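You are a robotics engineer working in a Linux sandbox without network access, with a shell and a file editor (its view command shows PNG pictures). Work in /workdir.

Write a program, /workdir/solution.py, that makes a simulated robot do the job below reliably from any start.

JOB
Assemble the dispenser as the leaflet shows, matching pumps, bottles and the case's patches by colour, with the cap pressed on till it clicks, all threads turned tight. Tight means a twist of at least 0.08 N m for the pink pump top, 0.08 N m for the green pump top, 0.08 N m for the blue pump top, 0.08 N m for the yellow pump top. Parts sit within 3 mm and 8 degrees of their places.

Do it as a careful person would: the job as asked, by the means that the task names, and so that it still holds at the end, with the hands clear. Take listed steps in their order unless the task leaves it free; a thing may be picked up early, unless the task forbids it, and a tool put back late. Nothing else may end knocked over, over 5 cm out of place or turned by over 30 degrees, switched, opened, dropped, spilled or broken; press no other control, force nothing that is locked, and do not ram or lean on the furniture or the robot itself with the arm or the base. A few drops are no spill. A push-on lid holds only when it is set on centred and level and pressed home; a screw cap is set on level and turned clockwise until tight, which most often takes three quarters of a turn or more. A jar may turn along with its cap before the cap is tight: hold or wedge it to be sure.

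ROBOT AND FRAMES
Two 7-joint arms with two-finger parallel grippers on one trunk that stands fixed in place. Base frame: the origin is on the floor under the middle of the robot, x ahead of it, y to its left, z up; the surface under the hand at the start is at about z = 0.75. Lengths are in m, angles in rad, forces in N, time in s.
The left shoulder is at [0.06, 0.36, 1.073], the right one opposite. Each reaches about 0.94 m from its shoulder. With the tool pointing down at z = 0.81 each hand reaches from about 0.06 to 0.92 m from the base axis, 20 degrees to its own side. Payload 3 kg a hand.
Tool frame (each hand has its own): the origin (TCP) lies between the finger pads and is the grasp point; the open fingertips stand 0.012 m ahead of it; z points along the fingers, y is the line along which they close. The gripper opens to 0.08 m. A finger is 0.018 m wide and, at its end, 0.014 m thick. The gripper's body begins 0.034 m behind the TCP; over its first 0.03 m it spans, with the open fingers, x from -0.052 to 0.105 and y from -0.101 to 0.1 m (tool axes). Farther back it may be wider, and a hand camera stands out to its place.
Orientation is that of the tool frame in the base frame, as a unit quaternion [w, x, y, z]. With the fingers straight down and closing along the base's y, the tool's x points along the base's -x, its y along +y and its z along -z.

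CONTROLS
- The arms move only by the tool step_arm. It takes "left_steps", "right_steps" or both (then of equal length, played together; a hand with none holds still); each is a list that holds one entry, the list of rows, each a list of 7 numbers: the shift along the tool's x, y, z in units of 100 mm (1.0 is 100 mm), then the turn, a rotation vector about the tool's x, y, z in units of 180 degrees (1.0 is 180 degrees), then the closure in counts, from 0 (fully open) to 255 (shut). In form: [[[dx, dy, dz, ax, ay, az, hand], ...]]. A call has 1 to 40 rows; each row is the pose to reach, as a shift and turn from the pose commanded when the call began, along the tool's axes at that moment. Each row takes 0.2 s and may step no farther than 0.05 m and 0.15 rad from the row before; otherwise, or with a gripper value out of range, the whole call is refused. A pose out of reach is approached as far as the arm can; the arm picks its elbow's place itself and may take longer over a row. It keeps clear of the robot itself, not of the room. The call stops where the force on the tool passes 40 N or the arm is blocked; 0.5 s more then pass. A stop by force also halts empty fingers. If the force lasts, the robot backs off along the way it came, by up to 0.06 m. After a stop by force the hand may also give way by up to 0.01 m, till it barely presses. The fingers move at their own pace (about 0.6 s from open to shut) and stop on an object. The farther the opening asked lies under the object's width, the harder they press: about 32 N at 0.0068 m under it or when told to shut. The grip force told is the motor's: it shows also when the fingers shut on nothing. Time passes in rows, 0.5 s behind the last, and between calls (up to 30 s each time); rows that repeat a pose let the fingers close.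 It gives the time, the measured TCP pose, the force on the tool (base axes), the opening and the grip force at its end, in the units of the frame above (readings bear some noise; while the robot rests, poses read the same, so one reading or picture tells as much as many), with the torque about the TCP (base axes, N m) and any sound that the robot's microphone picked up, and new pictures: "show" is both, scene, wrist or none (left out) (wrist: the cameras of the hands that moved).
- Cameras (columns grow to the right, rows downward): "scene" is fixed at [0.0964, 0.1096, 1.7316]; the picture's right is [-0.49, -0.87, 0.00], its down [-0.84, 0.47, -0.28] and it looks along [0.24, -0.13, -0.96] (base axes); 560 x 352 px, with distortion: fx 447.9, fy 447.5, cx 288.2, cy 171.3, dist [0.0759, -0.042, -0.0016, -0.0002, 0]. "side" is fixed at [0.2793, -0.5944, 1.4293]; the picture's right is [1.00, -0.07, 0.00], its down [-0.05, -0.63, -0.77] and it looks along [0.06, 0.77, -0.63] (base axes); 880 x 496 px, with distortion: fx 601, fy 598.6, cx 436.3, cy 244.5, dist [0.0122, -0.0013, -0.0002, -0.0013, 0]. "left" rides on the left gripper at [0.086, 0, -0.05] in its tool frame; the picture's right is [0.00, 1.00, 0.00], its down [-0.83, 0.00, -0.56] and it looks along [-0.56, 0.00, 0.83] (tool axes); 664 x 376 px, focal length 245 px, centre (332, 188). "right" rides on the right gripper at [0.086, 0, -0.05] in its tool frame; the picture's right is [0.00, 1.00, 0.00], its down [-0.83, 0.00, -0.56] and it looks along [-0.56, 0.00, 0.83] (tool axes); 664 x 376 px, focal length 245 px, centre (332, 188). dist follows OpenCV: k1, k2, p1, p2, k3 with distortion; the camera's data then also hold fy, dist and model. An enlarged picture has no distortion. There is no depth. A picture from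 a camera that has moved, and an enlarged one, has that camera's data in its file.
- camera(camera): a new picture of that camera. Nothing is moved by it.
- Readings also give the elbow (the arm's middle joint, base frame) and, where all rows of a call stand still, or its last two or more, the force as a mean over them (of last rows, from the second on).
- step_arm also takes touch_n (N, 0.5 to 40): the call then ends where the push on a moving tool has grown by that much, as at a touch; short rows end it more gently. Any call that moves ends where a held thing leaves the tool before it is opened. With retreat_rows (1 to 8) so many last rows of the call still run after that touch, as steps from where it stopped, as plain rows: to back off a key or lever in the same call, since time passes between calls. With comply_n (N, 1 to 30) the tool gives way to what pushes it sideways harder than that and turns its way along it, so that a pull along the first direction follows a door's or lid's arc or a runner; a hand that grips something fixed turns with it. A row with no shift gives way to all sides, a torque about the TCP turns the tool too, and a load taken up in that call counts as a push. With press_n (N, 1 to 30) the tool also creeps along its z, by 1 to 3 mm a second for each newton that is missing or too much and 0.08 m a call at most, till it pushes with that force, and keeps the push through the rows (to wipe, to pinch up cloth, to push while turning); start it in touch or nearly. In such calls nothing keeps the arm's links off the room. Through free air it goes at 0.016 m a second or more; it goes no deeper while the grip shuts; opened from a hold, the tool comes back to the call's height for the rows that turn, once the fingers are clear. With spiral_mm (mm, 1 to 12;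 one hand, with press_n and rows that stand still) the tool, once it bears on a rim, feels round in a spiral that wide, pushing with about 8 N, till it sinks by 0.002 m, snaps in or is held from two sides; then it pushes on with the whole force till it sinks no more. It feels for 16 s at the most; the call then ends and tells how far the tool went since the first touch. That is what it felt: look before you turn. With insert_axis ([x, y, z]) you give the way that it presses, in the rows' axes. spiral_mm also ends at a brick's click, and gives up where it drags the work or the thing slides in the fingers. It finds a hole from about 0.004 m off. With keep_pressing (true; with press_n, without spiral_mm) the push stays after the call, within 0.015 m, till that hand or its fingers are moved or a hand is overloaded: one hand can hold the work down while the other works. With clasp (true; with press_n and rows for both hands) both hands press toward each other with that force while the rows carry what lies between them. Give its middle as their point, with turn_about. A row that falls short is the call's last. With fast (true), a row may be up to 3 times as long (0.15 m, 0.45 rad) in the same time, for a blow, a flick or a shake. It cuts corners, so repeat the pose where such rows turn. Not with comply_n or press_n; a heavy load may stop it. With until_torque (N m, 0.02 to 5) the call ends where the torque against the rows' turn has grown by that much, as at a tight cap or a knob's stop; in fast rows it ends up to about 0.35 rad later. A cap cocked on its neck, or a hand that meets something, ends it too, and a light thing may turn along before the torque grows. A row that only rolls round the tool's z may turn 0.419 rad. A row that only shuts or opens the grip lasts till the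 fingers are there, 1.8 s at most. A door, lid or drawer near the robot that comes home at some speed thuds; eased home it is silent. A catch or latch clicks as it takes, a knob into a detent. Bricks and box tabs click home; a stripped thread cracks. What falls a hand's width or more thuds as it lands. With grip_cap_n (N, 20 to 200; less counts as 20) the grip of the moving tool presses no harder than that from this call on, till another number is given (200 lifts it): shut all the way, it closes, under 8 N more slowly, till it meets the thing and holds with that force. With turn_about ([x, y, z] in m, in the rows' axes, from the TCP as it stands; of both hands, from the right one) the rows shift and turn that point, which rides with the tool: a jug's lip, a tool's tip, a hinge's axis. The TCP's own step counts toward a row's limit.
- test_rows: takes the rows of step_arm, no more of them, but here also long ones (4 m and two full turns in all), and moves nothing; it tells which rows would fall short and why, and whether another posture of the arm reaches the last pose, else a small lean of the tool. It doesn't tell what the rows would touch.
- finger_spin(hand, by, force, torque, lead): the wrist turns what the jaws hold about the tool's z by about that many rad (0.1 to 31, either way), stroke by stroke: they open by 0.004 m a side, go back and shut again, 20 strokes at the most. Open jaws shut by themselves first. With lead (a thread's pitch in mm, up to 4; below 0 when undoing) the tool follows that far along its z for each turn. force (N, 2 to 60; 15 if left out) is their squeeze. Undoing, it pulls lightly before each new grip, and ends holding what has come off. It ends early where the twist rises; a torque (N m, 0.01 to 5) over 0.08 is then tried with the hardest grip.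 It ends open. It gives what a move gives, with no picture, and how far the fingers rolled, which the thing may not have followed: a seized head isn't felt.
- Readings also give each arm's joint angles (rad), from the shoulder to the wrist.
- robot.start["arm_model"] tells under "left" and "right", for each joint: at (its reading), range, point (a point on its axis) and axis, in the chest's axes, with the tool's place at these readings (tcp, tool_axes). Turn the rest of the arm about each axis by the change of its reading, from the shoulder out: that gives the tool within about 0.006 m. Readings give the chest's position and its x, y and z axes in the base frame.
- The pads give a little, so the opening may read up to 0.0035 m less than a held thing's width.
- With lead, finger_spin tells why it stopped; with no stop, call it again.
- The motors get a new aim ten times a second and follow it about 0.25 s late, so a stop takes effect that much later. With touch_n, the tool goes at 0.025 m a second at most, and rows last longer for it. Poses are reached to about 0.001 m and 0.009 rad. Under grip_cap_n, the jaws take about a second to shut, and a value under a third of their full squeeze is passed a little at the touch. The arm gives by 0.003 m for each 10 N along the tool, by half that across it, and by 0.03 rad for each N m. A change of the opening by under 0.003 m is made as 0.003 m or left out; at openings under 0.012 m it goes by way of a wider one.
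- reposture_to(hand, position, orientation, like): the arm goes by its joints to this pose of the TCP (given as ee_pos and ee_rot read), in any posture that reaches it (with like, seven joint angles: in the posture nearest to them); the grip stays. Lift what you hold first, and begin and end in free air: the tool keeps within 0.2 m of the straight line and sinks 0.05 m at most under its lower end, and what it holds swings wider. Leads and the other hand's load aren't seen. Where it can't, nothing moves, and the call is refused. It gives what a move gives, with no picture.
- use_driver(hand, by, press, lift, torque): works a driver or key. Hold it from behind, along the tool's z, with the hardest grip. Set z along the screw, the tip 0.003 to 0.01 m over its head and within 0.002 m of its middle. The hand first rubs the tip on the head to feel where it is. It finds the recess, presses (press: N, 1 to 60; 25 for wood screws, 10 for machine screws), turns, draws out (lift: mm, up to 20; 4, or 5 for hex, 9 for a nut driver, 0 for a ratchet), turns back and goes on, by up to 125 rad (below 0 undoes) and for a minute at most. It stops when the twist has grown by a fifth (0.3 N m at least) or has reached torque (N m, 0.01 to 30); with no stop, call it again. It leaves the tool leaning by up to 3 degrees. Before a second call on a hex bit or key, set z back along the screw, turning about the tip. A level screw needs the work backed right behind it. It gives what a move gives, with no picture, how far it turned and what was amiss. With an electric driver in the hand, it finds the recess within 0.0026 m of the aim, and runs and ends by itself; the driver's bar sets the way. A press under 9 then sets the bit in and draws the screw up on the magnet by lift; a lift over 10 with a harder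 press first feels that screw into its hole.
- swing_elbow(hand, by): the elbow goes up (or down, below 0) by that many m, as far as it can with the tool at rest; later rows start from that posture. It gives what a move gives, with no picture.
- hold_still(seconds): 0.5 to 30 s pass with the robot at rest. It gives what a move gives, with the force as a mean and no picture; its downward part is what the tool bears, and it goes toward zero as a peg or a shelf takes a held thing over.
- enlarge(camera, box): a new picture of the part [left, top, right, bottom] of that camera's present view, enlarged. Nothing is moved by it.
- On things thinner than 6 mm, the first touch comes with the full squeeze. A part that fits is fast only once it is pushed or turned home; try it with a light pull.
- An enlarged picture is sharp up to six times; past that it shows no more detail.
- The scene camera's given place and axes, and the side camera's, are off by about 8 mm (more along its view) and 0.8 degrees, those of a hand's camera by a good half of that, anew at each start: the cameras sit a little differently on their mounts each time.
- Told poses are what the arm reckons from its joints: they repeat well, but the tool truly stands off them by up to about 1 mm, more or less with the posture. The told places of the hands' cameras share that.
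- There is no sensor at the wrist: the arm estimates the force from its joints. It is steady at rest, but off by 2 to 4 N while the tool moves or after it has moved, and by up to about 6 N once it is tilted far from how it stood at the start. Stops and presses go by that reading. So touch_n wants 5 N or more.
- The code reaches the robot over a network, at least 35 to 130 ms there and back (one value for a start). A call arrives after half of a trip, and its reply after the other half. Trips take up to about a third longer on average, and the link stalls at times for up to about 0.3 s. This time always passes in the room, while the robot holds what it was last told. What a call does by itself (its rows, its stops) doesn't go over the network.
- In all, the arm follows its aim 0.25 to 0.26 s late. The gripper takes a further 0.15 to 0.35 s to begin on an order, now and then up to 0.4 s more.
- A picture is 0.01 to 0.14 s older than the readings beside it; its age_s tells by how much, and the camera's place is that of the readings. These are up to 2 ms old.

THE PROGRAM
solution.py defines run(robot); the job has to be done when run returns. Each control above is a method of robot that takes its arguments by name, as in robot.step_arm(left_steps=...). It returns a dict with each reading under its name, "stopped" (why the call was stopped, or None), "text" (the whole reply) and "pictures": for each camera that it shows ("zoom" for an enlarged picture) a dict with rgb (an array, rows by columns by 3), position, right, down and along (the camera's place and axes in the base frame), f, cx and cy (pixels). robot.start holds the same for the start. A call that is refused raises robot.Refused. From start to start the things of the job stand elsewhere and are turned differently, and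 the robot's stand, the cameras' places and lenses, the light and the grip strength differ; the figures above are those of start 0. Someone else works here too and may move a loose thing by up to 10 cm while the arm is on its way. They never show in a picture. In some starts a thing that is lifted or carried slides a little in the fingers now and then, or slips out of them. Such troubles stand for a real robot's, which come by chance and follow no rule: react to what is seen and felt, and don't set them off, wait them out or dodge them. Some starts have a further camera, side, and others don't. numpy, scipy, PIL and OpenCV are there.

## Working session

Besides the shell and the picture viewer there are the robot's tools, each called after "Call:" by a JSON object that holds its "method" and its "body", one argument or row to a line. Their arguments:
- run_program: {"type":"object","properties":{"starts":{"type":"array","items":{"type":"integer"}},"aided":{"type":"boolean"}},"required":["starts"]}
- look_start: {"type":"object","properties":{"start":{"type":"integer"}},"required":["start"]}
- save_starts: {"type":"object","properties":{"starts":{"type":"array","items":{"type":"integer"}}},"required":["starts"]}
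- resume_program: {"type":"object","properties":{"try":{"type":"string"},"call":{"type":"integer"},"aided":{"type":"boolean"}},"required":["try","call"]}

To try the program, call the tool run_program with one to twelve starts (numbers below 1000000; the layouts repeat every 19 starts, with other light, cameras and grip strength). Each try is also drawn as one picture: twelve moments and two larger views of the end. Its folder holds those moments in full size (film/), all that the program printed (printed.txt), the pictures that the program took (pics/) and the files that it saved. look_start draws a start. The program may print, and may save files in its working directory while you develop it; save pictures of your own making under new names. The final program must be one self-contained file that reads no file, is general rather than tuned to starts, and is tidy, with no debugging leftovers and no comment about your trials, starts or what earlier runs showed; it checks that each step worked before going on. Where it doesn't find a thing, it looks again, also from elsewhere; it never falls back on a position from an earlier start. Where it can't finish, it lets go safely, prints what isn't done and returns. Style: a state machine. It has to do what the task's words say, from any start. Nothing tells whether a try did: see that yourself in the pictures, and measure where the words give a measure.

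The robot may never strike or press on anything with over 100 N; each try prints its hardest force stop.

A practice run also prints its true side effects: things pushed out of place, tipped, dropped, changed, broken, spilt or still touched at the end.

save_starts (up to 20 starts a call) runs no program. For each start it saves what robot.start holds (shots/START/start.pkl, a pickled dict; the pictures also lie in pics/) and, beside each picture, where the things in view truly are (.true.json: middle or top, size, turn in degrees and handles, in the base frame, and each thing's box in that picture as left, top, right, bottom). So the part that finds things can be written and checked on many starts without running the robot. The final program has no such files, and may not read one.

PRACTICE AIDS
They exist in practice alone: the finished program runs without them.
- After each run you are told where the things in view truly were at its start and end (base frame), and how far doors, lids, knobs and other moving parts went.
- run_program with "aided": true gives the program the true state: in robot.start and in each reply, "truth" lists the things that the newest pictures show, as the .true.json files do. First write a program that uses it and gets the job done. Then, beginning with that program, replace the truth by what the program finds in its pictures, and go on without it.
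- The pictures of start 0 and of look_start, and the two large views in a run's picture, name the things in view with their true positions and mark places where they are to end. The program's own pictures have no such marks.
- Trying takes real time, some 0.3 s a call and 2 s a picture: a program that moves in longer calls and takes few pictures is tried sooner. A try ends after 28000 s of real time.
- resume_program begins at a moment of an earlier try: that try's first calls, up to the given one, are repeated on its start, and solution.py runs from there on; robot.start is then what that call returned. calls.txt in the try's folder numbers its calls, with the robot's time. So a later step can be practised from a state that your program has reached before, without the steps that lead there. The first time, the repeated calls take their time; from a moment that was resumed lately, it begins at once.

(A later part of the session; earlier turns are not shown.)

```bash
cd /workdir; cat dev/s5.py
```

```text
# ----------------------------------------------------------------------------- the job

class Job:
    """The state machine.  Each state is a method that returns the next state, or None at the end.

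    prepare -> survey -> decide, and from decide, step by step:
        approach -> grip -> carry -> insert [-> press] -> release -> check -> decide
        approach -> drag -> decide
        approach -> screw -> decide
        change_arms or unwind -> decide
        finish
    A setback in any state leads to recover -> survey.  A load that won't go in goes by
    put_back to where it came from.  Where the hand has no room at a thing, a neighbour is
    moved aside.  When a step has failed too often, the job ends in give_up."""

    PATIENCE = 7                    # setbacks for one step
    MOST_MOVES = 16                 # moves for one step
    MOST_SETBACKS, MOST_STATES = 20, 400        # for the whole job
    HOVER = 0.07
    CRUISE = TABLE + 0.125          # the hand and its load cross the table above this height
    TIGHT_TWIST = 0.15
    # where the camera looks, along the board (m), and the tool's yaw and pitch (degrees)
    VIEWPOINTS = [(0.03, 0, 20), (-0.05, 45, 5), (-0.15, 0, -15), (-0.29, 0, 15), (-0.11, -55, 15), (0.0, -100, 0)]
    # what is added to the aim, in turn, when a thing catches on the rim of its place
    NUDGES = np.array([(0, 0), (0, 0), (1, 0), (-1, 0), (0, 1), (0, -1), (2, 0), (-2, 0)]) * MM

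    def __init__(self, robot):
        self.refused = robot.Refused
        self.arm, self.spare = Arm(robot, "left"), Arm(robot, "right")
        self.table = Table()
        self.step = "look over the table"
        self.thing = self.grasp = self.goal = None
        self.action = None              # the state that follows the approach
        self.way_back = None            # the goal that is the place where the load came from
        self.seat = None                # the load's place in the hand, as last known for sure
        self.fumbles = 0                # setbacks since the load was taken
        self.balked = set()             # steps, ways and arms for which no plan was within reach
        self.clearing = False           # is the thing only being moved aside?
        self.blocked = None             # the thing for whose sake others were moved aside
        self.set_aside = set()
        self.screwed, self.clicked, self.unwound = Counter(), False, False
        self.setbacks, self.moves, self.surveys = Counter(), Counter(), 0

    def run(self):
        state = self.prepare
        for count in itertools.count():
            if count == self.MOST_STATES or sum(self.setbacks.values()) >= self.MOST_SETBACKS:
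                state = self.give_up
            try:
                state = state()
            except (Setback, self.refused) as setback:
                print(f"Setback ({self.step}): {setback}")
                self.setbacks[self.step] += 1
                state = self.recover if self.load or not self.exhausted else self.give_up
            if state is None:
                return

    # -- what is known

    @property
    def load(self):
        return self.thing if self.thing is not None and self.thing.held else None

    @property
    def capping(self):
        return self.thing is self.table.cap and self.goal.host is self.table.case

    @property
    def exhausted(self):
        return self.setbacks[self.step] >= self.PATIENCE or self.moves[self.step] >= self.MOST_MOVES

    def in_case(self, colour):
        return self.table.bottles[colour].host is self.table.case

    def undone(self):
        steps = []
        for colour in COLOURS:
            if colour not in self.table.tight:
                steps.append(f"the {colour} pump is not screwed tight")
            if not self.in_case(colour):
                steps.append(f"the {colour} bottle is not in the case")
        return steps + ([] if self.clicked else ["the cap is not pressed on"])

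    # -- states that look and think

    def prepare(self):
        """Both hands rise, and the spare one goes out of the way."""
        self.arm.go(self.arm.pose.shifted(Z * 0.1))
        self.spare.go(self.spare.pose.shifted(Z * 0.1), self.spare.rest)
        return self.survey

    def survey(self):
        """Look over the table from several places, other ones each time, and find everything."""
        arm, table = self.arm, self.table
        wander = np.random.default_rng(self.surveys).uniform(-1, 1, 4) * min(self.surveys, 2)
        self.surveys += 1
        views = []
        if table.board.pose is None:
            for x, y in ((0.36, 0.15), (0.55, 0.05)):
                arm.go(Pose([x + 0.04 * wander[0], y + 0.1 * wander[1], 1.18], pointing_down(0, 15 * DEG)))
                views.append(self.overview())
            table.find(table.board, views)
            if table.board.pose is None:
                raise Setback("the board is not to be seen")
        for along, yaw, pitch in self.VIEWPOINTS:
            point = table.board.pose.pos + [0.02 + 0.02 * wander[0], along + 0.03 * wander[1], 0.04]
            pose = arm.viewpoint(point, yaw + 12 * wander[2], pitch + 4 * wander[3], self.survey_height())
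            if arm.strain(pose) < np.inf:
                arm.go(pose, tolerance=np.inf)
                views += [self.overview(), self.overview(0.5)]
        if not arm.lens.calibrated:
            points = calibrate(arm.lens, views)
            table.leaflet = table.leaflet or Leaflet.among(points, views)
            table.update(views)
            arm.lens.error = arm.lens.error.shifted(Z @ CAMERA.rot * table.height_error(views))
        table.update(views)
        if not arm.lens.calibrated:
            raise Setback("the pictures are too poor to measure by")
        if table.board.pose is None:
            raise Setback("the board is not to be seen")
        return self.decide

    def decide(self):
        """Choose the next step, and how to do it."""
        table = self.table
        if not self.undone():
            return self.finish
        if self.load:
            again = self.fumbles < 2 and not self.exhausted and not self.clearing
            return (again and self.plan(self.load)) or (self.put_back if self.fumbles < 4 else self.let_go)
        if self.exhausted:
            return self.give_up
        if self.arm.wound_up and not self.unwound:
            return self.unwind
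        self.unwound = False
        for bottle in table.strays():
            state = bottle not in self.set_aside and self.plan(bottle)
            if state:
                return state
        colour = next((colour for colour in COLOURS if not self.in_case(colour)), None)
        bottle, pump = table.bottles.get(colour), table.pumps.get(colour)
        if colour is None:
            state = self.plan(table.cap)
        elif pump is not None and (table.in_socket(bottle) or self.blocked is pump):
            state = self.plan(pump)
        elif colour in table.tight or not table.in_socket(bottle):
            state = self.plan(bottle)
        else:
            state = self.plan_screwing(bottle)
        step, thing = self.step, self.thing
        state = state or (self.setbacks[step] and self.plan_clearing(thing))
        if not state:
            self.step = step
            raise Setback(f"there is no way to get at the {thing.name}")
        return state

    def unwind(self):
        self.unwound = True
        self.rise(self.arm.ready.pos[2])
        self.arm.unwind()
        return self.decide

    def change_arms(self):
        self.moves[self.step] += 1
        self.rise()
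        self.arm.go(self.arm.rest)
        self.arm, self.spare = self.spare, self.arm
        self.arm.go(self.arm.ready)
        return self.decide if self.arm.lens.calibrated else self.survey

    # -- planning

    def plan(self, thing):
        """Choose arm, grasp and goal for moving the thing on.  Returns the state to begin with, or None."""
        table = self.table
        for_case = thing is table.cap or table.is_dispenser(thing)
        self.step, self.thing = f"move the {thing.name}" + " to the case" * for_case, thing
        for needed in [thing] + [table.home(thing)[0]] * (for_case or table.is_pump(thing)):
            if needed.pose is None:
                raise Setback(f"the {needed.name} is not to be seen")
        self.clearing = False
        return self.choose(self.ways) or self.choose(self.drags)

    def plan_clearing(self, blocked):
        """Choose a neighbour of a thing that the hand can't get at, to be moved aside."""
        table = self.table

        def distance(point):
            return np.linalg.norm((point - blocked.middle)[:2])

        def ways(thing, planner, arm):
            grasps = self.upright_grasps(thing)
            if thing is not table.cap:
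                yield grasps, [goal for goal in self.socket_goals(planner, arm) if distance(goal.pose.pos) > 0.14]
            spots = [spot for spot in planner.relief.free_spots(0.07, thing.middle, 80) if distance(spot) > 0.2]
            yield grasps, [Goal(upright(spot, yaw), cost=3 * np.linalg.norm(spot - thing.middle))
                           for spot in spots for yaw in QUARTERS]

        movable = [thing for thing in table.things(blocked, table.board, table.rack, table.case, *table.pumps.values())
                   if thing.host is None and thing.stands and distance(thing.middle) < 0.14]
        for thing in sorted(movable, key=lambda thing: distance(thing.middle)):
            self.step, self.thing, self.clearing = f"move the {thing.name} aside", thing, True
            state = not self.exhausted and self.choose(ways)
            if state:
                self.set_aside.add(thing)
                self.blocked = blocked
                return state
        return None

    def choose(self, ways):
        """Take the first of these ways that an arm can go.  Returns the state to begin with, or None."""
        thing = self.thing
        planner = Planner(self.table, thing)
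        for arm in [self.arm] if thing.held else sorted((self.arm, self.spare), key=lambda arm: arm.name):
            attempt = (self.step, ways.__name__, arm.name)
            for grasps, goals in ways(thing, planner, arm):
                if thing.held:
                    grasps = [self.grasp._replace(tool=thing.place.inverse())]
                choices = planner.choices(arm, grasps, goals)
                if arm is not self.arm:
                    if choices and attempt not in self.balked:
                        return self.change_arms
                    continue
                skip = max(0, self.setbacks[self.step] - 1)
                for _, self.grasp, self.goal in choices[skip:] + choices[:skip]:
                    ends = [self.tool_at(self.goal.looks[0]), self.tool_at(0)]
                    if not thing.held:
                        ends = [self.grasp_pose(self.HOVER), self.grasp_pose(0), self.grasp_pose(0.11)] + ends
                    if arm.reaches(*ends):
                        self.moves[self.step] += 1
                        self.action = self.grip if self.grasp.width else self.drag
                        return self.carry if thing.held else self.approach
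            if arm is self.arm:
                self.balked.add(attempt)
        return None

    def plan_screwing(self, bottle):
        """Choose a grasp on the pump's collar from which the hand has room to turn."""
        self.step, self.thing, self.action = f"screw the {bottle.colour} pump tight", bottle, self.screw
        planner = Planner(self.table, bottle)

        def cost(arm, yaw):
            grasps = [screwing_grasp(yaw + swing) for swing in range(-90, 11, 20)]
            return sum(planner.cost(arm, bottle.pose @ grasp.tool, grasp.opening) for grasp in grasps)

        for arm in (self.arm, self.spare):
            least, yaw = min((cost(arm, yaw), yaw) for yaw in range(0, 360, 15))
            if least < np.inf:
                self.grasp = screwing_grasp(yaw)
                self.moves[self.step] += 1
                return self.approach if arm is self.arm else self.change_arms
        return None

    def upright_grasps(self, thing):
        if thing is self.table.cap:
            return cap_grasps()
        if self.table.is_pump(thing):
            return collar_grasps(0)
        if self.table.is_dispenser(thing):
            return collar_grasps(PUMP_TIGHT)
        if thing.colour in self.table.pumps:
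            return body_grasps((0, 20, 35, -20)) + neck_grasps()
        return body_grasps([45])

    def lying_grasps(self, thing):
        """The grasps for raising it, those for shifting it and those for dragging it."""
        if thing is self.table.cap:
            return raising_grasps(55, 57.8, 80), [], []
        if self.table.is_pump(thing):
            on_head = [grasp._replace(cost=grasp.cost + 3) for grasp in shifting_grasps([27], 16.5, 38)]
            return (rolled(raising_grasps(10, 19, 36)), rolled(shifting_grasps([10], 19, 34)) + on_head,
                    dragging_grasps([7], 19.4) + dragging_grasps([27], 14.2))
        raising = raising_grasps(88, 19, 36) if self.table.is_dispenser(thing) else raising_grasps(66, 22.6, 38)
        return raising, shifting_grasps([45, 25, 12, 66], 22.6, 38), dragging_grasps([45, 25, 12, 66], 22.6)

    def next_goals(self, thing, planner, arm):
        """Where the thing has to go next."""
        table = self.table
        host, place = table.home(thing)
        if thing is table.cap:
            return [Goal(upright(place, yaw), host, (70 * MM, 14 * MM), 4 * MM) for yaw in QUARTERS]
        if table.is_pump(thing):
            front = (table.case.pose or host.pose).yaw - host.pose.yaw
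            return [Goal(upright(place, yaw + THREAD_TURN), host, (84 * MM, 30 * MM), 9 * MM,
                         0.15 * abs(wrap(yaw - front))) for yaw in QUARTERS]
        if table.is_dispenser(thing):
            return [Goal(upright(place, yaw), host, (118 * MM, 62 * MM), 8 * MM, 4.0 * bool(yaw)) for yaw in QUARTERS]
        return self.socket_goals(planner, arm)

    def ways(self, thing, planner, arm):
        """Lists of grasps and goals that bring the thing on, the most direct ones first."""
        goals = self.next_goals(thing, planner, arm)
        if thing.stands and not thing.held:
            yield self.upright_grasps(thing), goals
            return
        raising, shifting, _ = self.lying_grasps(thing)
        yield raising, goals
        spots = planner.relief.free_spots(0.06, thing.middle, 40)[::2]
        if not self.table.is_pump(thing):
            yield raising, [Goal(upright(spot, yaw), cost=np.linalg.norm(spot - thing.middle))
                            for spot in spots for yaw in np.arange(0, 360, 30) * DEG]
        goals, slope = [], np.clip(thing.pose.tilt - 90 * DEG, -25 * DEG, 25 * DEG)
        for spot, way in itertools.product(spots, np.arange(0, 360, 45) * DEG):
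            place = thing.shape.resting(spot, lying(way))
            cost = 3 * planner.least_cost(arm, raising, place)
< truncated 42 characters >cost))
            if abs(slope) > 15 * DEG:
                goals.append(Goal(thing.shape.resting(spot, place.rot @ turn(Y * slope)), cost=cost + 5))
        yield shifting, goals

    def drags(self, thing, planner, arm):
        """Places to which a lying thing can slide freely, and where a grasp has room."""
        raising, shifting, dragging = self.lying_grasps(thing)
        if thing.held or thing.stands or not planner.least_cost(arm, dragging, thing.pose) < np.inf:
            return
        core = thing.pose.apply(block((-4, 4), (-6, 6), np.linspace(*thing.shape.middle[2] / MM + [-44, 44], 9)))
        goals = []
        for length, way in itertools.product((0.02, 0.04, 0.07, 0.1), np.arange(0, 360, 15) * DEG):
            shift = turn(Z * way) @ X * length
            rubs = sum(planner.relief.blocked(core + shift * share) for share in np.arange(0.005, length, 0.005) / length)
            rolls = self.table.is_pump(thing) * abs(shift @ thing.pose.rot[:, 1])
            cost = planner.least_cost(arm, raising + shifting, thing.pose.shifted(shift))
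            stroke = shift * 0.022 / max(rolls, 0.022)          # a round thing soon rolls from under the fingers
            goals.append(Goal(thing.pose.shifted(stroke), cost=cost + 10 * (rubs + length + 3 * rolls)))
        yield dragging, goals

    def socket_goals(self, planner, arm):
        """The free sockets.  Those over which the arm is at ease for screwing cost least."""
        board = self.table.board
        goals = []
        for socket in SOCKETS:
            mouth = board.pose.apply(socket + block((-11, 0, 11), (-11, 0, 11), [19]))
            if planner.relief.lift(mouth, 0) < 0:
                cost = (min(arm.strain(Pose(mouth[4] + Z * 0.08, pointing_down())), 5)
                        + 3 * np.linalg.norm(mouth[4] - (self.table.rack.pose or board.pose).pos))
                goals += [socket_goal(board, upright(socket, yaw), cost) for yaw in QUARTERS]
        return goals

    # -- states that move a thing

    def approach(self):
        """Bring the open hand over the thing, and see exactly where the thing is."""
        self.arm.asked_opening = self.grasp.opening
        self.travel(self.grasp_pose(self.HOVER))
        views = []
        for height in (self.HOVER, 0.03):
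            self.arm.go(self.grasp_pose(height), step=0.02)
            views.append(self.arm.look(self.thing.points))
            if not self.table.confirm(self.thing, views):
                raise Setback(f"the {self.thing.name} is not where it was")
        if self.table.is_dispenser(self.thing) and self.table.at_home(self.thing):
            self.table.note_arrivals()
            return self.decide
        return self.action

    def drag(self):
        """Slide a lying thing to where there is room to take it, with the fingertips on top of it."""
        arm, thing = self.arm, self.thing
        arm.lower(self.grasp_pose(-5 * MM), 8 * MM)
        if abs(arm.pose.pos[2] - self.grasp_pose(0).pos[2]) > 4 * MM:
            raise Setback(f"the fingertips are not on the {thing.name}")
        shift = (self.goal.pose.pos - thing.pose.pos) * [1, 1, 0]
        pressed = arm.pose.shifted(-Z * 2 * MM)
        arm.follow([pressed] * 2 + arm.path(pressed, pressed.shifted(shift), 5 * MM), touch_n=18)
        arm.go(arm.pose.shifted(Z * 0.1), step=0.02)
        views = [arm.look(), arm.look(thing.points)]
        self.table.find(thing, views)
        return self.decide

    def grip(self):
        arm, thing = self.arm, self.thing
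        self.descend()
        arm.open_to(0)
        if abs(arm.opening - self.grasp.width) > 3 * MM:
            raise Setback(f"the fingers missed the {thing.name}")
        place = arm.pose.inverse() @ thing.pose
        self.seat = place.shifted(-Y * place.apply(self.grasp.tool.pos[2] * Z)[1])
        if self.table.in_socket(thing):
            self.way_back = socket_goal(self.table.board, self.table.board.pose.inverse() @ thing.pose)
        elif self.table.is_pump(thing) and thing.stands:
            self.way_back = Goal(thing.pose, None, (84 * MM, 30 * MM), 9 * MM)
        else:
            self.way_back = Goal(thing.pose)
        self.fumbles = 0
        self.balked.clear()
        thing.put(self.seat, arm)
        thing.handled = True
        if thing is self.blocked and self.goal.host is not None:
            self.blocked = None
            self.set_aside.clear()
        arm.heard.clear()
        return self.carry

    def carry(self):
        """Lift the thing, see how it sits in the fingers and take it to above its goal."""
        pose = self.arm.pose
        self.arm.go(pose.shifted(Z * max(0.02, self.clear_height([pose]) - pose.pos[2])), step=0.015)
        self.sight_load(self.arm.look(self.thing.points))
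        slide = np.linalg.norm(self.thing.place.inverse().pos - self.grasp.tool.pos)
        if slide > 7 * MM and not self.thing.stands and self.goal is not self.way_back:
            print(f"The {self.thing.name} has slid in the fingers, and is taken anew.")
            return self.put_back
        self.travel(self.tool_at(self.goal.looks[0]))
        return self.insert

    def insert(self):
        """Lower the thing into its place, looking and correcting on the way."""
        arm, goal = self.arm, self.goal
        for nudge in self.NUDGES:
            nudge = turn(Z * arm.yaw(arm.pose)) @ [*nudge, 0] * (1.1 if self.capping else 2)
            for upper, lower in zip(goal.looks, goal.looks[1:]):
                self.aim(upper)
                if not arm.lower(self.tool_at(lower), 3 * MM):
                    raise Setback(f"the {self.thing.name} was stopped on its way down")
            self.aim(goal.looks[-1], nudge)
            arm.lower(self.tool_at(-4 * MM).shifted(nudge), 6.5 * MM)
            self.check_hold()
            if self.thing.pose.pos[2] - goal.pose.pos[2] < goal.slack:
                return self.press if self.capping else self.release
            arm.go(self.tool_at(goal.looks[0]).shifted(nudge), step=0.012)
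        raise Setback(f"the {self.thing.name} does not go into its place")

    def press(self):
        """Push the cap home."""
        for force in (18, 30):
            self.arm.feel(self.arm.pose.shifted(-Z * 16 * MM), force, MM)
            self.clicked = any("snap" in sound or "click" in sound for sound in self.arm.heard)
            if self.clicked:
                return self.release
        raise Setback("the cap does not click")

    def release(self):
        self.open_up()
        self.thing.put(self.goal.pose)
        self.arm.go(self.arm.pose.shifted(Z * self.HOVER), step=0.015)
        return self.check

    def check(self):
        """See that the thing has stayed where it was put."""
        if not self.table.confirm(self.thing, [self.arm.look(self.thing.points)], 2) and not self.clicked:
            raise Setback(f"the {self.thing.name} is not where it was put")
        self.table.note_arrivals()
        return self.decide

    def screw(self):
        """Turn the pump on the bottle in the socket till it is tight."""
        arm, bottle = self.arm, self.thing
        self.descend()
        reply = arm.call("finger_spin", hand=arm.name, by=12, force=20, torque=self.TIGHT_TWIST,
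                         lead=THREAD_PITCH / MM)
        self.screwed[bottle.colour] += abs(reply["fingers rolled"])
        arm.open_to(self.grasp.opening)
        if reply["stopped"] is None:
            share = min(self.screwed[bottle.colour] / THREAD_TURN, 1)
            bottle.shape = dispenser_shape(bottle.colour, PUMP_LOOSE + share * (PUMP_TIGHT - PUMP_LOOSE))
            arm.go(arm.pose.shifted(Z * self.HOVER), step=0.015)
            return self.decide
        if "twist" not in reply["stopped"]:
            raise Setback(f"the screwing was stopped: {reply['stopped']}")
        if self.screwed[bottle.colour] < 0.7 * THREAD_TURN:
            arm.call("finger_spin", hand=arm.name, by=-0.5 - self.screwed.pop(bottle.colour), force=30,
                     lead=-THREAD_PITCH / MM)
            raise Setback("the pump jammed early, and is turned back")
        arm.go(arm.pose.shifted(Z * 0.04), step=0.015)
        self.table.tight.add(bottle.colour)
        bottle.shape = dispenser_shape(bottle.colour, PUMP_TIGHT)
        return self.decide

    # -- states that end a step or the job

    def recover(self):
        """Get clear of the things, keeping hold of a load."""
        self.fumbles += 1
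        if self.load and not self.holds():
            self.load.put(None)
        if not self.load and self.grasp:
            self.arm.open_to(self.grasp.opening)
        self.rise(self.survey_height())
        return self.survey

    def put_back(self):
        """Take the load back to where it came from."""
        self.goal = self.way_back
        return self.carry

    def let_go(self):
        """Lower the load till it touches a free part of the table, and open the fingers."""
        arm, thing = self.arm, self.thing
        spots = Relief(self.table).free_spots(0.05, thing.middle, 30)
        low = np.array([*thing.middle[:2], thing.points[:, 2].min()])
        targets = [arm.pose.shifted(spot - low) for spot in spots]
        target = next((pose for pose in targets if arm.strain(pose) < np.inf), arm.pose.shifted(Z * (TABLE - low[2])))
        self.travel(target.shifted(Z * self.HOVER))
        arm.lower(target.shifted(-Z * 4 * MM), 8 * MM)
        self.open_up()
        thing.put(thing.pose)
        return self.recover

    def give_up(self):
        try:
            if self.load and self.holds():
                self.let_go()
            self.rise()
        except (Setback, self.refused) as setback:
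            print(f"The hand could not get clear: {setback}")
        print("Not done: " + "; ".join(self.undone()) + ".")

    def finish(self):
        self.arm.go(self.arm.pose.shifted(Z * 0.1))
        print("The dispenser is assembled.")

    # -- moves and looks that the states share

    def grasp_pose(self, height):
        """The tool's pose that high above the grasp."""
        pose = self.thing.pose
        return (pose @ self.grasp.tool).shifted((pose.axis if self.thing.stands else Z) * height)

    def tool_at(self, height):
        """The tool's pose that holds the thing that high above its goal."""
        tool = self.thing.place.inverse() if self.thing.held else self.grasp.tool
        return (self.goal.pose @ tool).shifted(Z * height)

    def survey_height(self):
        return 1.16 if self.load else 1.06

    def rise(self, height=1.16):
        """Go straight up, well over everything."""
        pose = self.arm.pose
        self.arm.go(pose.shifted(Z * max(0, height - pose.pos[2])), step=0.02, tolerance=np.inf)

    def overview(self, share=1.0):
        """A picture of that share of the camera's field, with the load blanked."""
        return self.arm.look(share=share).blocked(self.load.pieces if self.load else [])

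    def clear_height(self, poses, least=TABLE):
        """The height at which the tool passes these poses clear of everything, and above that level."""
        relief = Relief(self.table)
        points = finger_points(round(max(self.arm.opening, self.arm.asked_opening), 3))
        if self.load:
            points = np.vstack([points, self.load.place.apply(surface_points(self.load.shape.points, 0.01))])
        heights = []
        for pose in poses:
            everything = np.vstack([pose.apply(points), self.arm.bulk(pose)])
            heights.append(pose.pos[2] + max(relief.lift(everything), least - everything[:, 2].min()))
        return max(heights)

    def travel(self, target):
        """Go to the target: up, across and down."""
        start = self.arm.pose
        far = np.linalg.norm((target.pos - start.pos)[:2]) > 0.02
        height = self.clear_height([start] + self.arm.path(start, target, 0.01, 0.06), self.CRUISE if far else TABLE)
        up, over = (pose.shifted(Z * max(0, height - pose.pos[2])) for pose in (start, target))
        self.arm.go(up, over)
        if over.pos[2] > target.pos[2]:
            self.arm.go(target, step=0.02)

    def descend(self):
        """Bring the open fingers down round the thing."""
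        self.arm.go(self.grasp_pose(0.02), step=0.02)
        if not self.arm.lower(self.grasp_pose(0), 2 * MM):
            raise Setback("the hand was stopped on its way down")

    def open_up(self):
        """Let go of the load, opening wide where there is room."""
        wide = self.grasp.opening
        roomy = Relief(self.table).level(self.arm.pose.apply(finger_points(wide))) > 1
        self.arm.open_to(max(wide * roomy, release_opening(self.grasp)))

    def holds(self):
        return self.arm.opening > self.grasp.width / 2

    def check_hold(self):
        if not self.holds():
            raise Setback(f"the {self.thing.name} has slipped out")

    def sight_load(self, view):
        """Measure how the thing sits in the fingers: about as it did, unless it has plainly slid."""
        self.check_hold()
        thing, tool = self.thing, self.arm.pose
        guess = tool @ self.seat
        across = unit(np.cross(tool.rot[:, 1], guess.axis))
        axes = np.c_[across, np.cross(guess.axis, across), guess.axis]
        roll = 0 if self.table.is_pump(thing) else 1.5 if self.grasp.width < 20 * MM else 0.5

        def fitted(sunk, *spread):
            return fit(thing.shape, guess.shifted(-Z * sunk * MM), [view], spread, self.table.opaque(), tool.pos, axes)

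        pose, quality = fitted(0, 0.5, 0.3, 0.3, 0.5, 0.8, roll)
        downward = 0.5 + 3.5 * np.abs(axes[2])
        slides = [(0.17 + sunk / 300, sunk, downward) for sunk in (2, 10, 18)]      # doubt, depth and spread
        slides += [(0.27, 0, (6, 0.5, 6))] * (thing is not self.table.cap)          # its inner edges would fake this
        for doubt, sunk, spread in slides:
            if quality + doubt < 1:
                slid, slid_quality = fitted(sunk, *spread, 0.7, 6, 3 * roll)
                if slid_quality > max(quality + doubt, 0.5):
                    pose, quality, self.seat = slid, slid_quality - doubt, tool.inverse() @ slid
        thing.put(tool.inverse() @ pose, self.arm)

    def aim(self, height, nudge=0):
        """Look at the load and its goal together, and bring the load right above the goal."""
        goal, thing = self.goal, self.thing
        view = self.arm.look(np.vstack([thing.points] + ([goal.mouth] if goal.host else [])))
        if not (self.capping and height < goal.looks[0]):       # there the case's edges would pass for the cap's
            self.sight_load(view)
        if goal.host is not None and self.table.in_sight(goal.host, view, [thing]):
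            if not self.table.confirm(goal.host, [view], 2, [thing]):
                raise Setback(f"the {goal.host.name} is not where it was")
        self.arm.settle(self.tool_at(height).shifted(nudge), 0.5 * MM)


def run(robot):
    Job(robot).run()
```

```bash
cd /workdir; cat dev/s3.py
```

```text
# --------------------------------------------------------------------------- the table

class Leaflet:
    """The leaning leaflet, as an obstacle.  Its pose is that of the middle of its lower edge."""

    HALF_WIDTH, LEAN, HEIGHT, DEPTH = 0.21, 0.153, 0.265, 0.195

    def __init__(self, pose, margin):
        self.pose, self.margin = pose, margin

    @classmethod
    def among(cls, points, views):
        """Find the leaning plane on which most of these points lie, then its edges in the views."""
        points = points[(points[:, 2] > TABLE + 0.02) & (points[:, 2] < TABLE + 0.3)]
        best = (0, None, None)
        for yaw in np.arange(-30, 30, 0.5) * DEG:
            foot = points[:, :2] @ [np.cos(yaw), np.sin(yaw)] - (points[:, 2] - TABLE) * cls.LEAN / cls.HEIGHT
            on_plane = np.abs(foot - foot[::5, None]) < 2 * MM
            if on_plane.size and on_plane.sum(axis=1).max() > best[0]:
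                chosen = on_plane[on_plane.sum(axis=1).argmax()]
                best = (chosen.sum(), upright(Z * TABLE, yaw) @ Pose(X * np.median(foot[chosen])), chosen)
        count, pose, chosen = best
        if count < 30:
            return None
        along = np.sort(pose.inverse().apply(points[chosen])[:, 1])
        within = np.searchsorted(along, along + 2 * cls.HALF_WIDTH)
        first = (within - np.arange(len(along))).argmax()
        pose = pose @ Pose(Y * (along[first] + along[within[first] - 1]) / 2)
        face = np.array([(share * cls.LEAN, side * cls.HALF_WIDTH, share * cls.HEIGHT)
                         for share, side in ((0, -1), (0, 1), (1, 1), (1, -1))])
        sheet = Shape([Solid(None, face + X * MM, face + X * 2 * MM)],
                      [Mark("plain", face, unit(np.array([-cls.HEIGHT, 0, cls.LEAN])))])
        guesses = [pose @ Pose(Y * aside) for aside in np.arange(-40, 41, 10) * MM]
        found, quality = max((fit(sheet, guess, views, (2, 5, 0, 0, 0, 0.3), axes=pose.rot) for guess in guesses),
                             key=lambda result: result[1])
        return cls(found, 0.01) if quality > 0.45 else cls(pose, 0.03)

    def height(self, points):
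        """Its height over the table above these points."""
        back, along = np.moveaxis(self.pose.inverse().apply(points)[..., :2], -1, 0)
        covered = (np.abs(along) < self.HALF_WIDTH + self.margin) & (back > 0) & (back < self.DEPTH)
        return covered * (np.minimum(back / self.LEAN, 1) * self.HEIGHT + 2 * MM)


class Table:
    """What is known about the things on the table, and the ways to find them in pictures."""

    def __init__(self):
        self.leaflet = None
        self.bare = None
        self.board = Thing("board", board_shape(), 0.4)
        self.rack = Thing("rack", rack_shape(), 0.45)
        self.case = Thing("case", case_shape(), 0.42)
        self.cap = Thing("cap", cap_shape(), 0.57)
        self.bottles = {colour: Thing(colour + " bottle", bottle_shape(colour), colour=colour) for colour in COLOURS}
        self.pumps = {colour: Thing(colour + " pump", pump_shape(colour), colour=colour) for colour in COLOURS}
        self.tight = set()

    def all_things(self):
        return [self.board, self.rack, self.case, *self.bottles.values(), *self.pumps.values(), self.cap]

    def things(self, *but):
        """The things on the table whose poses are known."""
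        return [thing for thing in self.all_things()
                if thing.pose is not None and not thing.held and thing not in but]

    def opaque(self, *but):
        return self.things(self.cap, *but)

    def is_pump(self, thing):
        return thing in self.pumps.values()

    def is_dispenser(self, thing):
        """Is it a bottle with its pump screwed tight?"""
        return thing.colour in self.tight

    def home(self, thing):
        """What the thing goes into, and its place there."""
        if thing is self.cap:
            return self.case, Z * CAP_SEAT
        if self.is_pump(thing):
            return self.bottles[thing.colour], Z * PUMP_LOOSE
        return self.case, np.array([*np.multiply(CELLS[thing.colour], CELL_OFFSET), CASE_FLOOR])

    def at_home(self, thing):
        host, place = self.home(thing)
        known = self.things()
        near = 7 * MM if self.is_pump(thing) else CELL_OFFSET       # the case slides a little as it takes a bottle
        return (thing in known and host in known and thing.stands
                and np.linalg.norm(host.pose.apply(place) - thing.pose.pos) < near)

    def note_arrivals(self):
        """A pump on its bottle is one thing with it from now on, and a dispenser goes along with the case."""
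        for colour, bottle in self.bottles.items():
            pump = self.pumps.get(colour)
            if pump is not None and self.at_home(pump):
                nozzle = pump.pose.yaw - THREAD_TURN - bottle.pose.yaw      # where it will point once it is tight
                bottle.put(spun(bottle.pose, nozzle - wrap(nozzle, 90 * DEG)))
                bottle.shape = dispenser_shape(colour, PUMP_LOOSE)
                del self.pumps[colour]
            elif self.is_dispenser(bottle) and self.at_home(bottle):
                bottle.put(Pose(self.home(bottle)[1]), self.case)

    def in_socket(self, thing):
        if thing not in self.things() or not thing.stands:
            return False
        gaps = self.board.pose.apply(SOCKETS) - thing.pose.pos
        return np.linalg.norm(gaps[:, :2], axis=1).min() < 12 * MM and abs(gaps[0, 2]) < 6 * MM

    def strays(self):
        """Bottles that go into sockets ahead of their turn: those that could be knocked over,
        and those that lie where the dispensers in the case would bar the hand."""
        return [bottle for bottle in self.bottles.values()
                if bottle.pose is not None and not self.is_dispenser(bottle) and not self.in_socket(bottle)
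                and (bottle.stands or np.linalg.norm(bottle.middle - (self.case.pose or Pose()).pos) < 0.14)]

    @property
    def middle(self):
        """The middle of the work."""
        return self.board.pose.pos - Y * 0.08

    def allowed(self, points):
        """Where a thing of the job may be: near the board, and not just a picture on the leaflet."""
        if self.board.pose is None:
            return np.linalg.norm(points - [0.5, 0, TABLE], axis=1) < 0.65
        near = np.linalg.norm(points - self.middle, axis=1) < 0.5
        if self.leaflet is None:
            return near
        sheet = self.leaflet.height(points)
        return near & (sheet < np.maximum(0.02, points[:, 2] - TABLE - 0.012))

    def tops_under(self, point):
        """The heights of the table and of the wooden parts that are under this point, or nearly."""
        tops = [TABLE]
        for host in {self.board, self.rack}.intersection(self.things()):
            local = host.pose.inverse().apply(point)
            for points in (solid.points for solid in host.shape.solids if solid.material == "wood"):
                if np.linalg.norm((local - np.clip(local, points.min(axis=0), points.max(axis=0)))[:2]) < 8 * MM:
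                    tops.append(TABLE + points[:, 2].max())
        return np.array(tops)

    def rested(self, thing, pose):
        """The pose as it must be if the thing stands or lies flat on a known top; otherwise None."""
        if pose.tilt < 7 * DEG:
            rot = turn(Z * pose.yaw)
        elif abs(pose.tilt - 90 * DEG) < 5 * DEG and not self.is_pump(thing):
            rot = lying(heading(pose.axis))
        else:
            return None
        level = Pose(pose.apply(thing.shape.middle) - rot @ thing.shape.middle, rot)
        foot = level.pos[2] if pose.tilt < 7 * DEG else level.apply(thing.shape.points)[:, 2].min()
        rise = min(self.tops_under(level.apply(thing.shape.middle)) - foot, key=abs)
        return level.shifted(Z * rise) if abs(rise) < 4.5 * MM else None

    def measure(self, thing, guess, views, shift=3, others=()):
        """Fit a thing near a guess that may be off by that many mm.

        Returns its pose and the share of its edges that were found."""
        def fitted(start, *spread):
            return fit(thing.shape, start, views, spread, self.opaque(thing) + list(others),
                       start.apply(thing.shape.middle))

        yaw = 0 if self.is_pump(thing) else shift * MM / np.abs(thing.shape.points[:, :2]).max() / DEG
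        tries = []
        if guess.tilt > 25 * DEG:
            yaw = 2 * shift
            pose, quality = fitted(guess, shift, shift, 2, 4, 4, yaw)
            tries.append((levelled(pose, DEG if self.is_pump(thing) else 90 * DEG), quality))
        elif thing not in (self.board, self.rack, self.case):
            tries.append(fitted(guess, shift, shift, 1.5, 3, 3, yaw))
        rested = self.rested(thing, tries[0][0] if tries else guess)
        if rested is not None:
            pose, quality = fitted(rested, shift, shift, 0, 0, 0, yaw)
            tries.append((pose, quality + 0.08))
        return max(tries, key=lambda result: result[1], default=(guess, 0.0))

    def confirm(self, thing, views, shift=3, others=()):
        """Is the thing still about where it was?  If so, note its pose as it is now seen."""
        pose, quality = self.measure(thing, thing.pose, views, shift, others)
        if quality >= thing.least_quality:
            thing.put(pose)
        return quality >= thing.least_quality

    def in_sight(self, thing, view, others):
        edges = visible_edges(thing.shape, thing.pose, view, self.opaque(thing) + list(others))
        return sum(len(points) for _, points, _, _ in edges) >= 25

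    def height_error(self, views):
        """How much higher than they are the standing things appear in these views."""
        rises = [fit(thing.shape, thing.pose, views, (3, 3, 3, 0, 0, 0), self.opaque(thing))[0].pos - thing.pose.pos
                 for thing in self.opaque() if thing.pose.tilt < 0.01 * DEG]
        return np.mean(rises, axis=0)[2] if len(rises) > 3 else 0.0

    def find(self, thing, views):
        """Search the views for a thing, and note its pose, or None."""
        thing.put(None)
        best, shift = 0, 8 if thing in (self.board, self.rack) else 4
        for score, guess in self.candidates(thing, views):
            pose, quality = self.measure(thing, guess, views, shift)
            if thing is not self.board:
                quality -= max(0, np.linalg.norm(pose.pos - self.middle) - 0.4) + 0.05 * (pose.tilt > 25 * DEG)
            if score > 0.4 and quality >= thing.least_quality and score + quality > best:
                best = score + quality
                thing.put(pose)

    def update(self, views):
        """Bring all that lies free on the table up to date."""
        free = [thing for thing in self.all_things() if thing.host is None]
        lost = [thing for thing in free if thing.pose is None or not self.confirm(thing, views)]
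        for thing in lost:
            thing.put(None)
        for thing in lost:
            if thing is self.board or self.board.pose is not None:
                self.find(thing, views)
        if self.board.pose is not None:
            self.note_arrivals()
            self.bare = BareTable(self, views)

    def candidates(self, thing, views):
        """Likely poses of a thing, with their scores."""
        ways = np.arange(0, 360, 15) * DEG
        floors = [TABLE, TABLE + BOARD_TOP]

        def found(floors, turns, count=3, **options):
            explained = [] if thing is self.board else self.opaque(self.board, self.rack)
            explained += [self.board] * (thing is self.rack)
            return search(thing.shape, floors, np.array(turns), views, self.allowed, explained, count, **options)

        if thing in (self.board, self.rack):
            return found([TABLE], [turn(Z * yaw) for yaw in np.arange(-80, 81, 10) * DEG], 4, effort=4)
        if thing is self.case:
            turns = [turn(Z * way) for way in ways]
            return found([TABLE], turns) + found([TABLE + BOARD_TOP], turns, 1)
        host, place = self.home(thing)
        at_home = [(0.5, host.pose @ Pose(place))] if thing.handled and host.pose is not None else []
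        if thing is self.cap:
            return at_home + self.cap_candidates(views)
        if self.is_pump(thing):
            rot = (self.rack.pose or Pose()).rot
            likely = [(score, Pose(pose.pos, rot)) for score, pose in found([TABLE + RACK_TOP - PUMP_TUBE], [rot], 2)]
        else:
            likely = found(floors, [np.eye(3)], 2)
            likely += [(score, spun(pose, yaw * DEG)) for score, pose in likely[:1] for yaw in (30, 60)]
        likely += found(floors, [lying(way) for way in ways])
        if thing.handled or max([score for score, _ in likely], default=0) < 0.7:
            slants = [turn(Z * way) @ turn(Y * tilt * DEG) for way in ways for tilt in range(15, 175, 12)]
            tops = TABLE + np.array([0, 0, BOARD_TOP, SOCKET_TOP, CASE_RIM - 0.015, CASE_RIM, RACK_TOP])
            leaning = found(tops, slants, leaning=True, effort=4)
            for score, pose in leaning[:1]:         # the spots tell little of which end is which, and of its roll
                ends = (pose, pose.turned(pose.rot[:, 1] * np.pi, pose.apply(thing.shape.middle)))
                leaning += [(score, spun(end, roll * DEG)) for end in ends for roll in (0, 30, 60)][1:]
            likely += leaning
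        return at_home + likely

    def cap_candidates(self, views):
        """The cap has no colour of its own, so its outline is tried all over the table."""
        board = self.board
        local = block(range(-220, 160, 5), range(-400, 300, 5), [0])
        local = local[self.allowed(board.pose.apply(local) + X * 0.038)]
        for thing in self.opaque(board):
            own = (thing.pose.inverse() @ board.pose).apply(local)
            nearest = np.clip(own, thing.shape.points.min(axis=0), thing.shape.points.max(axis=0))
            local = local[np.linalg.norm(own - nearest, axis=1) > 0.02]
        half = board.shape.points.max(axis=0)
        outward = (local - np.clip(local, -half, half)) @ board.pose.rot.T
        gap = np.linalg.norm(outward, axis=1, keepdims=True)
        slope = (gap < 0.04) * BOARD_TOP / (gap + 0.035)        # it leans where it overhangs the board
        places = np.tile(board.pose.apply(local) + Z * slope * 0.035, (9, 1))
        rotations = np.vstack([turn(np.cross(Z, unit(outward)) * slope) @ turn(Z * yaw)
                               for yaw in np.arange(0, 90, 10) * DEG])
        wide = [view for view in views if view.focal < 1.5 * FOCAL]
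        scores = outline_scores(self.cap.shape, places, rotations, wide, self.opaque(board))
        return [(scores[i], Pose(places[i], rotations[i]))
                for i in distinct(scores, places, rotations[:, :, 2], 0.015, 10)]


class BareTable:
    """A map, in 1 mm cells, of where the pictures show nothing but the table's top."""

    SIZE, COARSE = np.array([800, 1200]), 4

    def __init__(self, table, views):
        self.middle, self.corner = table.middle, table.middle[:2] - [0.35, 0.62]
        cells = np.indices(self.SIZE // self.COARSE).transpose(1, 2, 0) * self.COARSE + self.COARSE / 2
        self.points = np.dstack([self.corner + cells * MM, np.full(cells.shape[:2], TABLE)])
        solids = [piece for thing in table.things() for piece in thing.pieces]
        votes = seen = 0
        for view in views:
            plain = cv2.GaussianBlur(view.plain, (0, 0), 1.0)
            light = plain[..., 0]
            rough = np.hypot(cv2.Sobel(light, -1, 1, 0), cv2.Sobel(light, -1, 0, 1)) / 8
            even = (cv2.dilate(rough, np.ones((3, 3))) < 0.025) & (np.hypot(plain[..., 1], plain[..., 2]) < 0.12)
            even &= light > np.percentile(light, 80) - 0.9
            pixels = view.project(self.points)
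            in_sight = view.read(view.without(view.open, solids), pixels)
            votes, seen = votes + in_sight * view.read(even, pixels), seen + in_sight
        bare = (votes > 0.6 * seen).astype(np.uint8)
        self.mask = np.kron(bare, np.ones((self.COARSE, self.COARSE), np.uint8))
        for thing in table.things(table.board, table.rack):     # what they hide or shade is bare, too
            cv2.fillConvexPoly(self.mask, self.outline(thing.points), 1)
            cv2.polylines(self.mask, [self.outline(thing.points)], True, 1, 70)

    def cells(self, points):
        return np.clip(((points[..., :2] - self.corner) / MM).astype(int), 0, self.SIZE - 1)

    def outline(self, points):
        return cv2.convexHull(self.cells(points)[:, ::-1].astype(np.int32))


class Relief:
    """The height of everything on the table, for keeping the hand and its load clear."""

    MARGINS = np.array([1.5, 3, 6, 12]) * MM
    UNKNOWN = 0.03                  # the height taken for whatever else lies on the table

    def __init__(self, table, without=None):
        self.bare = table.bare
        heights = np.where(self.bare.mask, 0, self.UNKNOWN).astype(np.float32)
        pieces = [piece for thing in table.things(without) for piece in thing.pieces]
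        for points in sorted(pieces, key=lambda points: points[:, 2].max()):
            cv2.fillConvexPoly(heights, self.bare.outline(points), float(points[:, 2].max() - TABLE))
        if table.leaflet is not None:
            sheet = np.kron(table.leaflet.height(self.bare.points), np.ones((self.bare.COARSE,) * 2))
            heights = np.maximum(heights, sheet.astype(np.float32))
        self.heights, self.grown, grown_by = heights, [], 0
        for margin in self.MARGINS:
            more = int(margin / MM) - grown_by
            heights = cv2.dilate(heights, cv2.getStructuringElement(cv2.MORPH_ELLIPSE, (2 * more + 1,) * 2))
            self.grown.append(heights + TABLE + margin)
            grown_by += more

    def lift(self, points, level=-1):
        """How far these points must rise to be clear by that level's margin."""
        row, column = self.bare.cells(points).T
        return (self.grown[level][row, column] - points[:, 2]).max()

    def blocked(self, points):
        """The share of these points that lie inside of something."""
        row, column = self.bare.cells(points).T
        return np.mean(self.heights[row, column] + TABLE > points[:, 2])

    def level(self, points):
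        """How many of the margins these points keep."""
        row, column = self.bare.cells(points).T
        return sum((grown[row, column] <= points[:, 2]).all() for grown in self.grown)

    def free_spots(self, radius, near, count):
        """Places on the bare table with that much room round them, the nearest first."""
        room = cv2.distanceTransform((self.heights == 0).astype(np.uint8), cv2.DIST_L2, 5)[::30, ::30]
        spots = np.argwhere(room * MM > radius) * 30 * MM + self.bare.corner
        spots = np.c_[spots, np.full(len(spots), TABLE)]
        spots = spots[np.linalg.norm(spots - self.bare.middle, axis=1) < 0.42]
        return spots[np.argsort(np.linalg.norm(spots - near, axis=1))[:count]]
```

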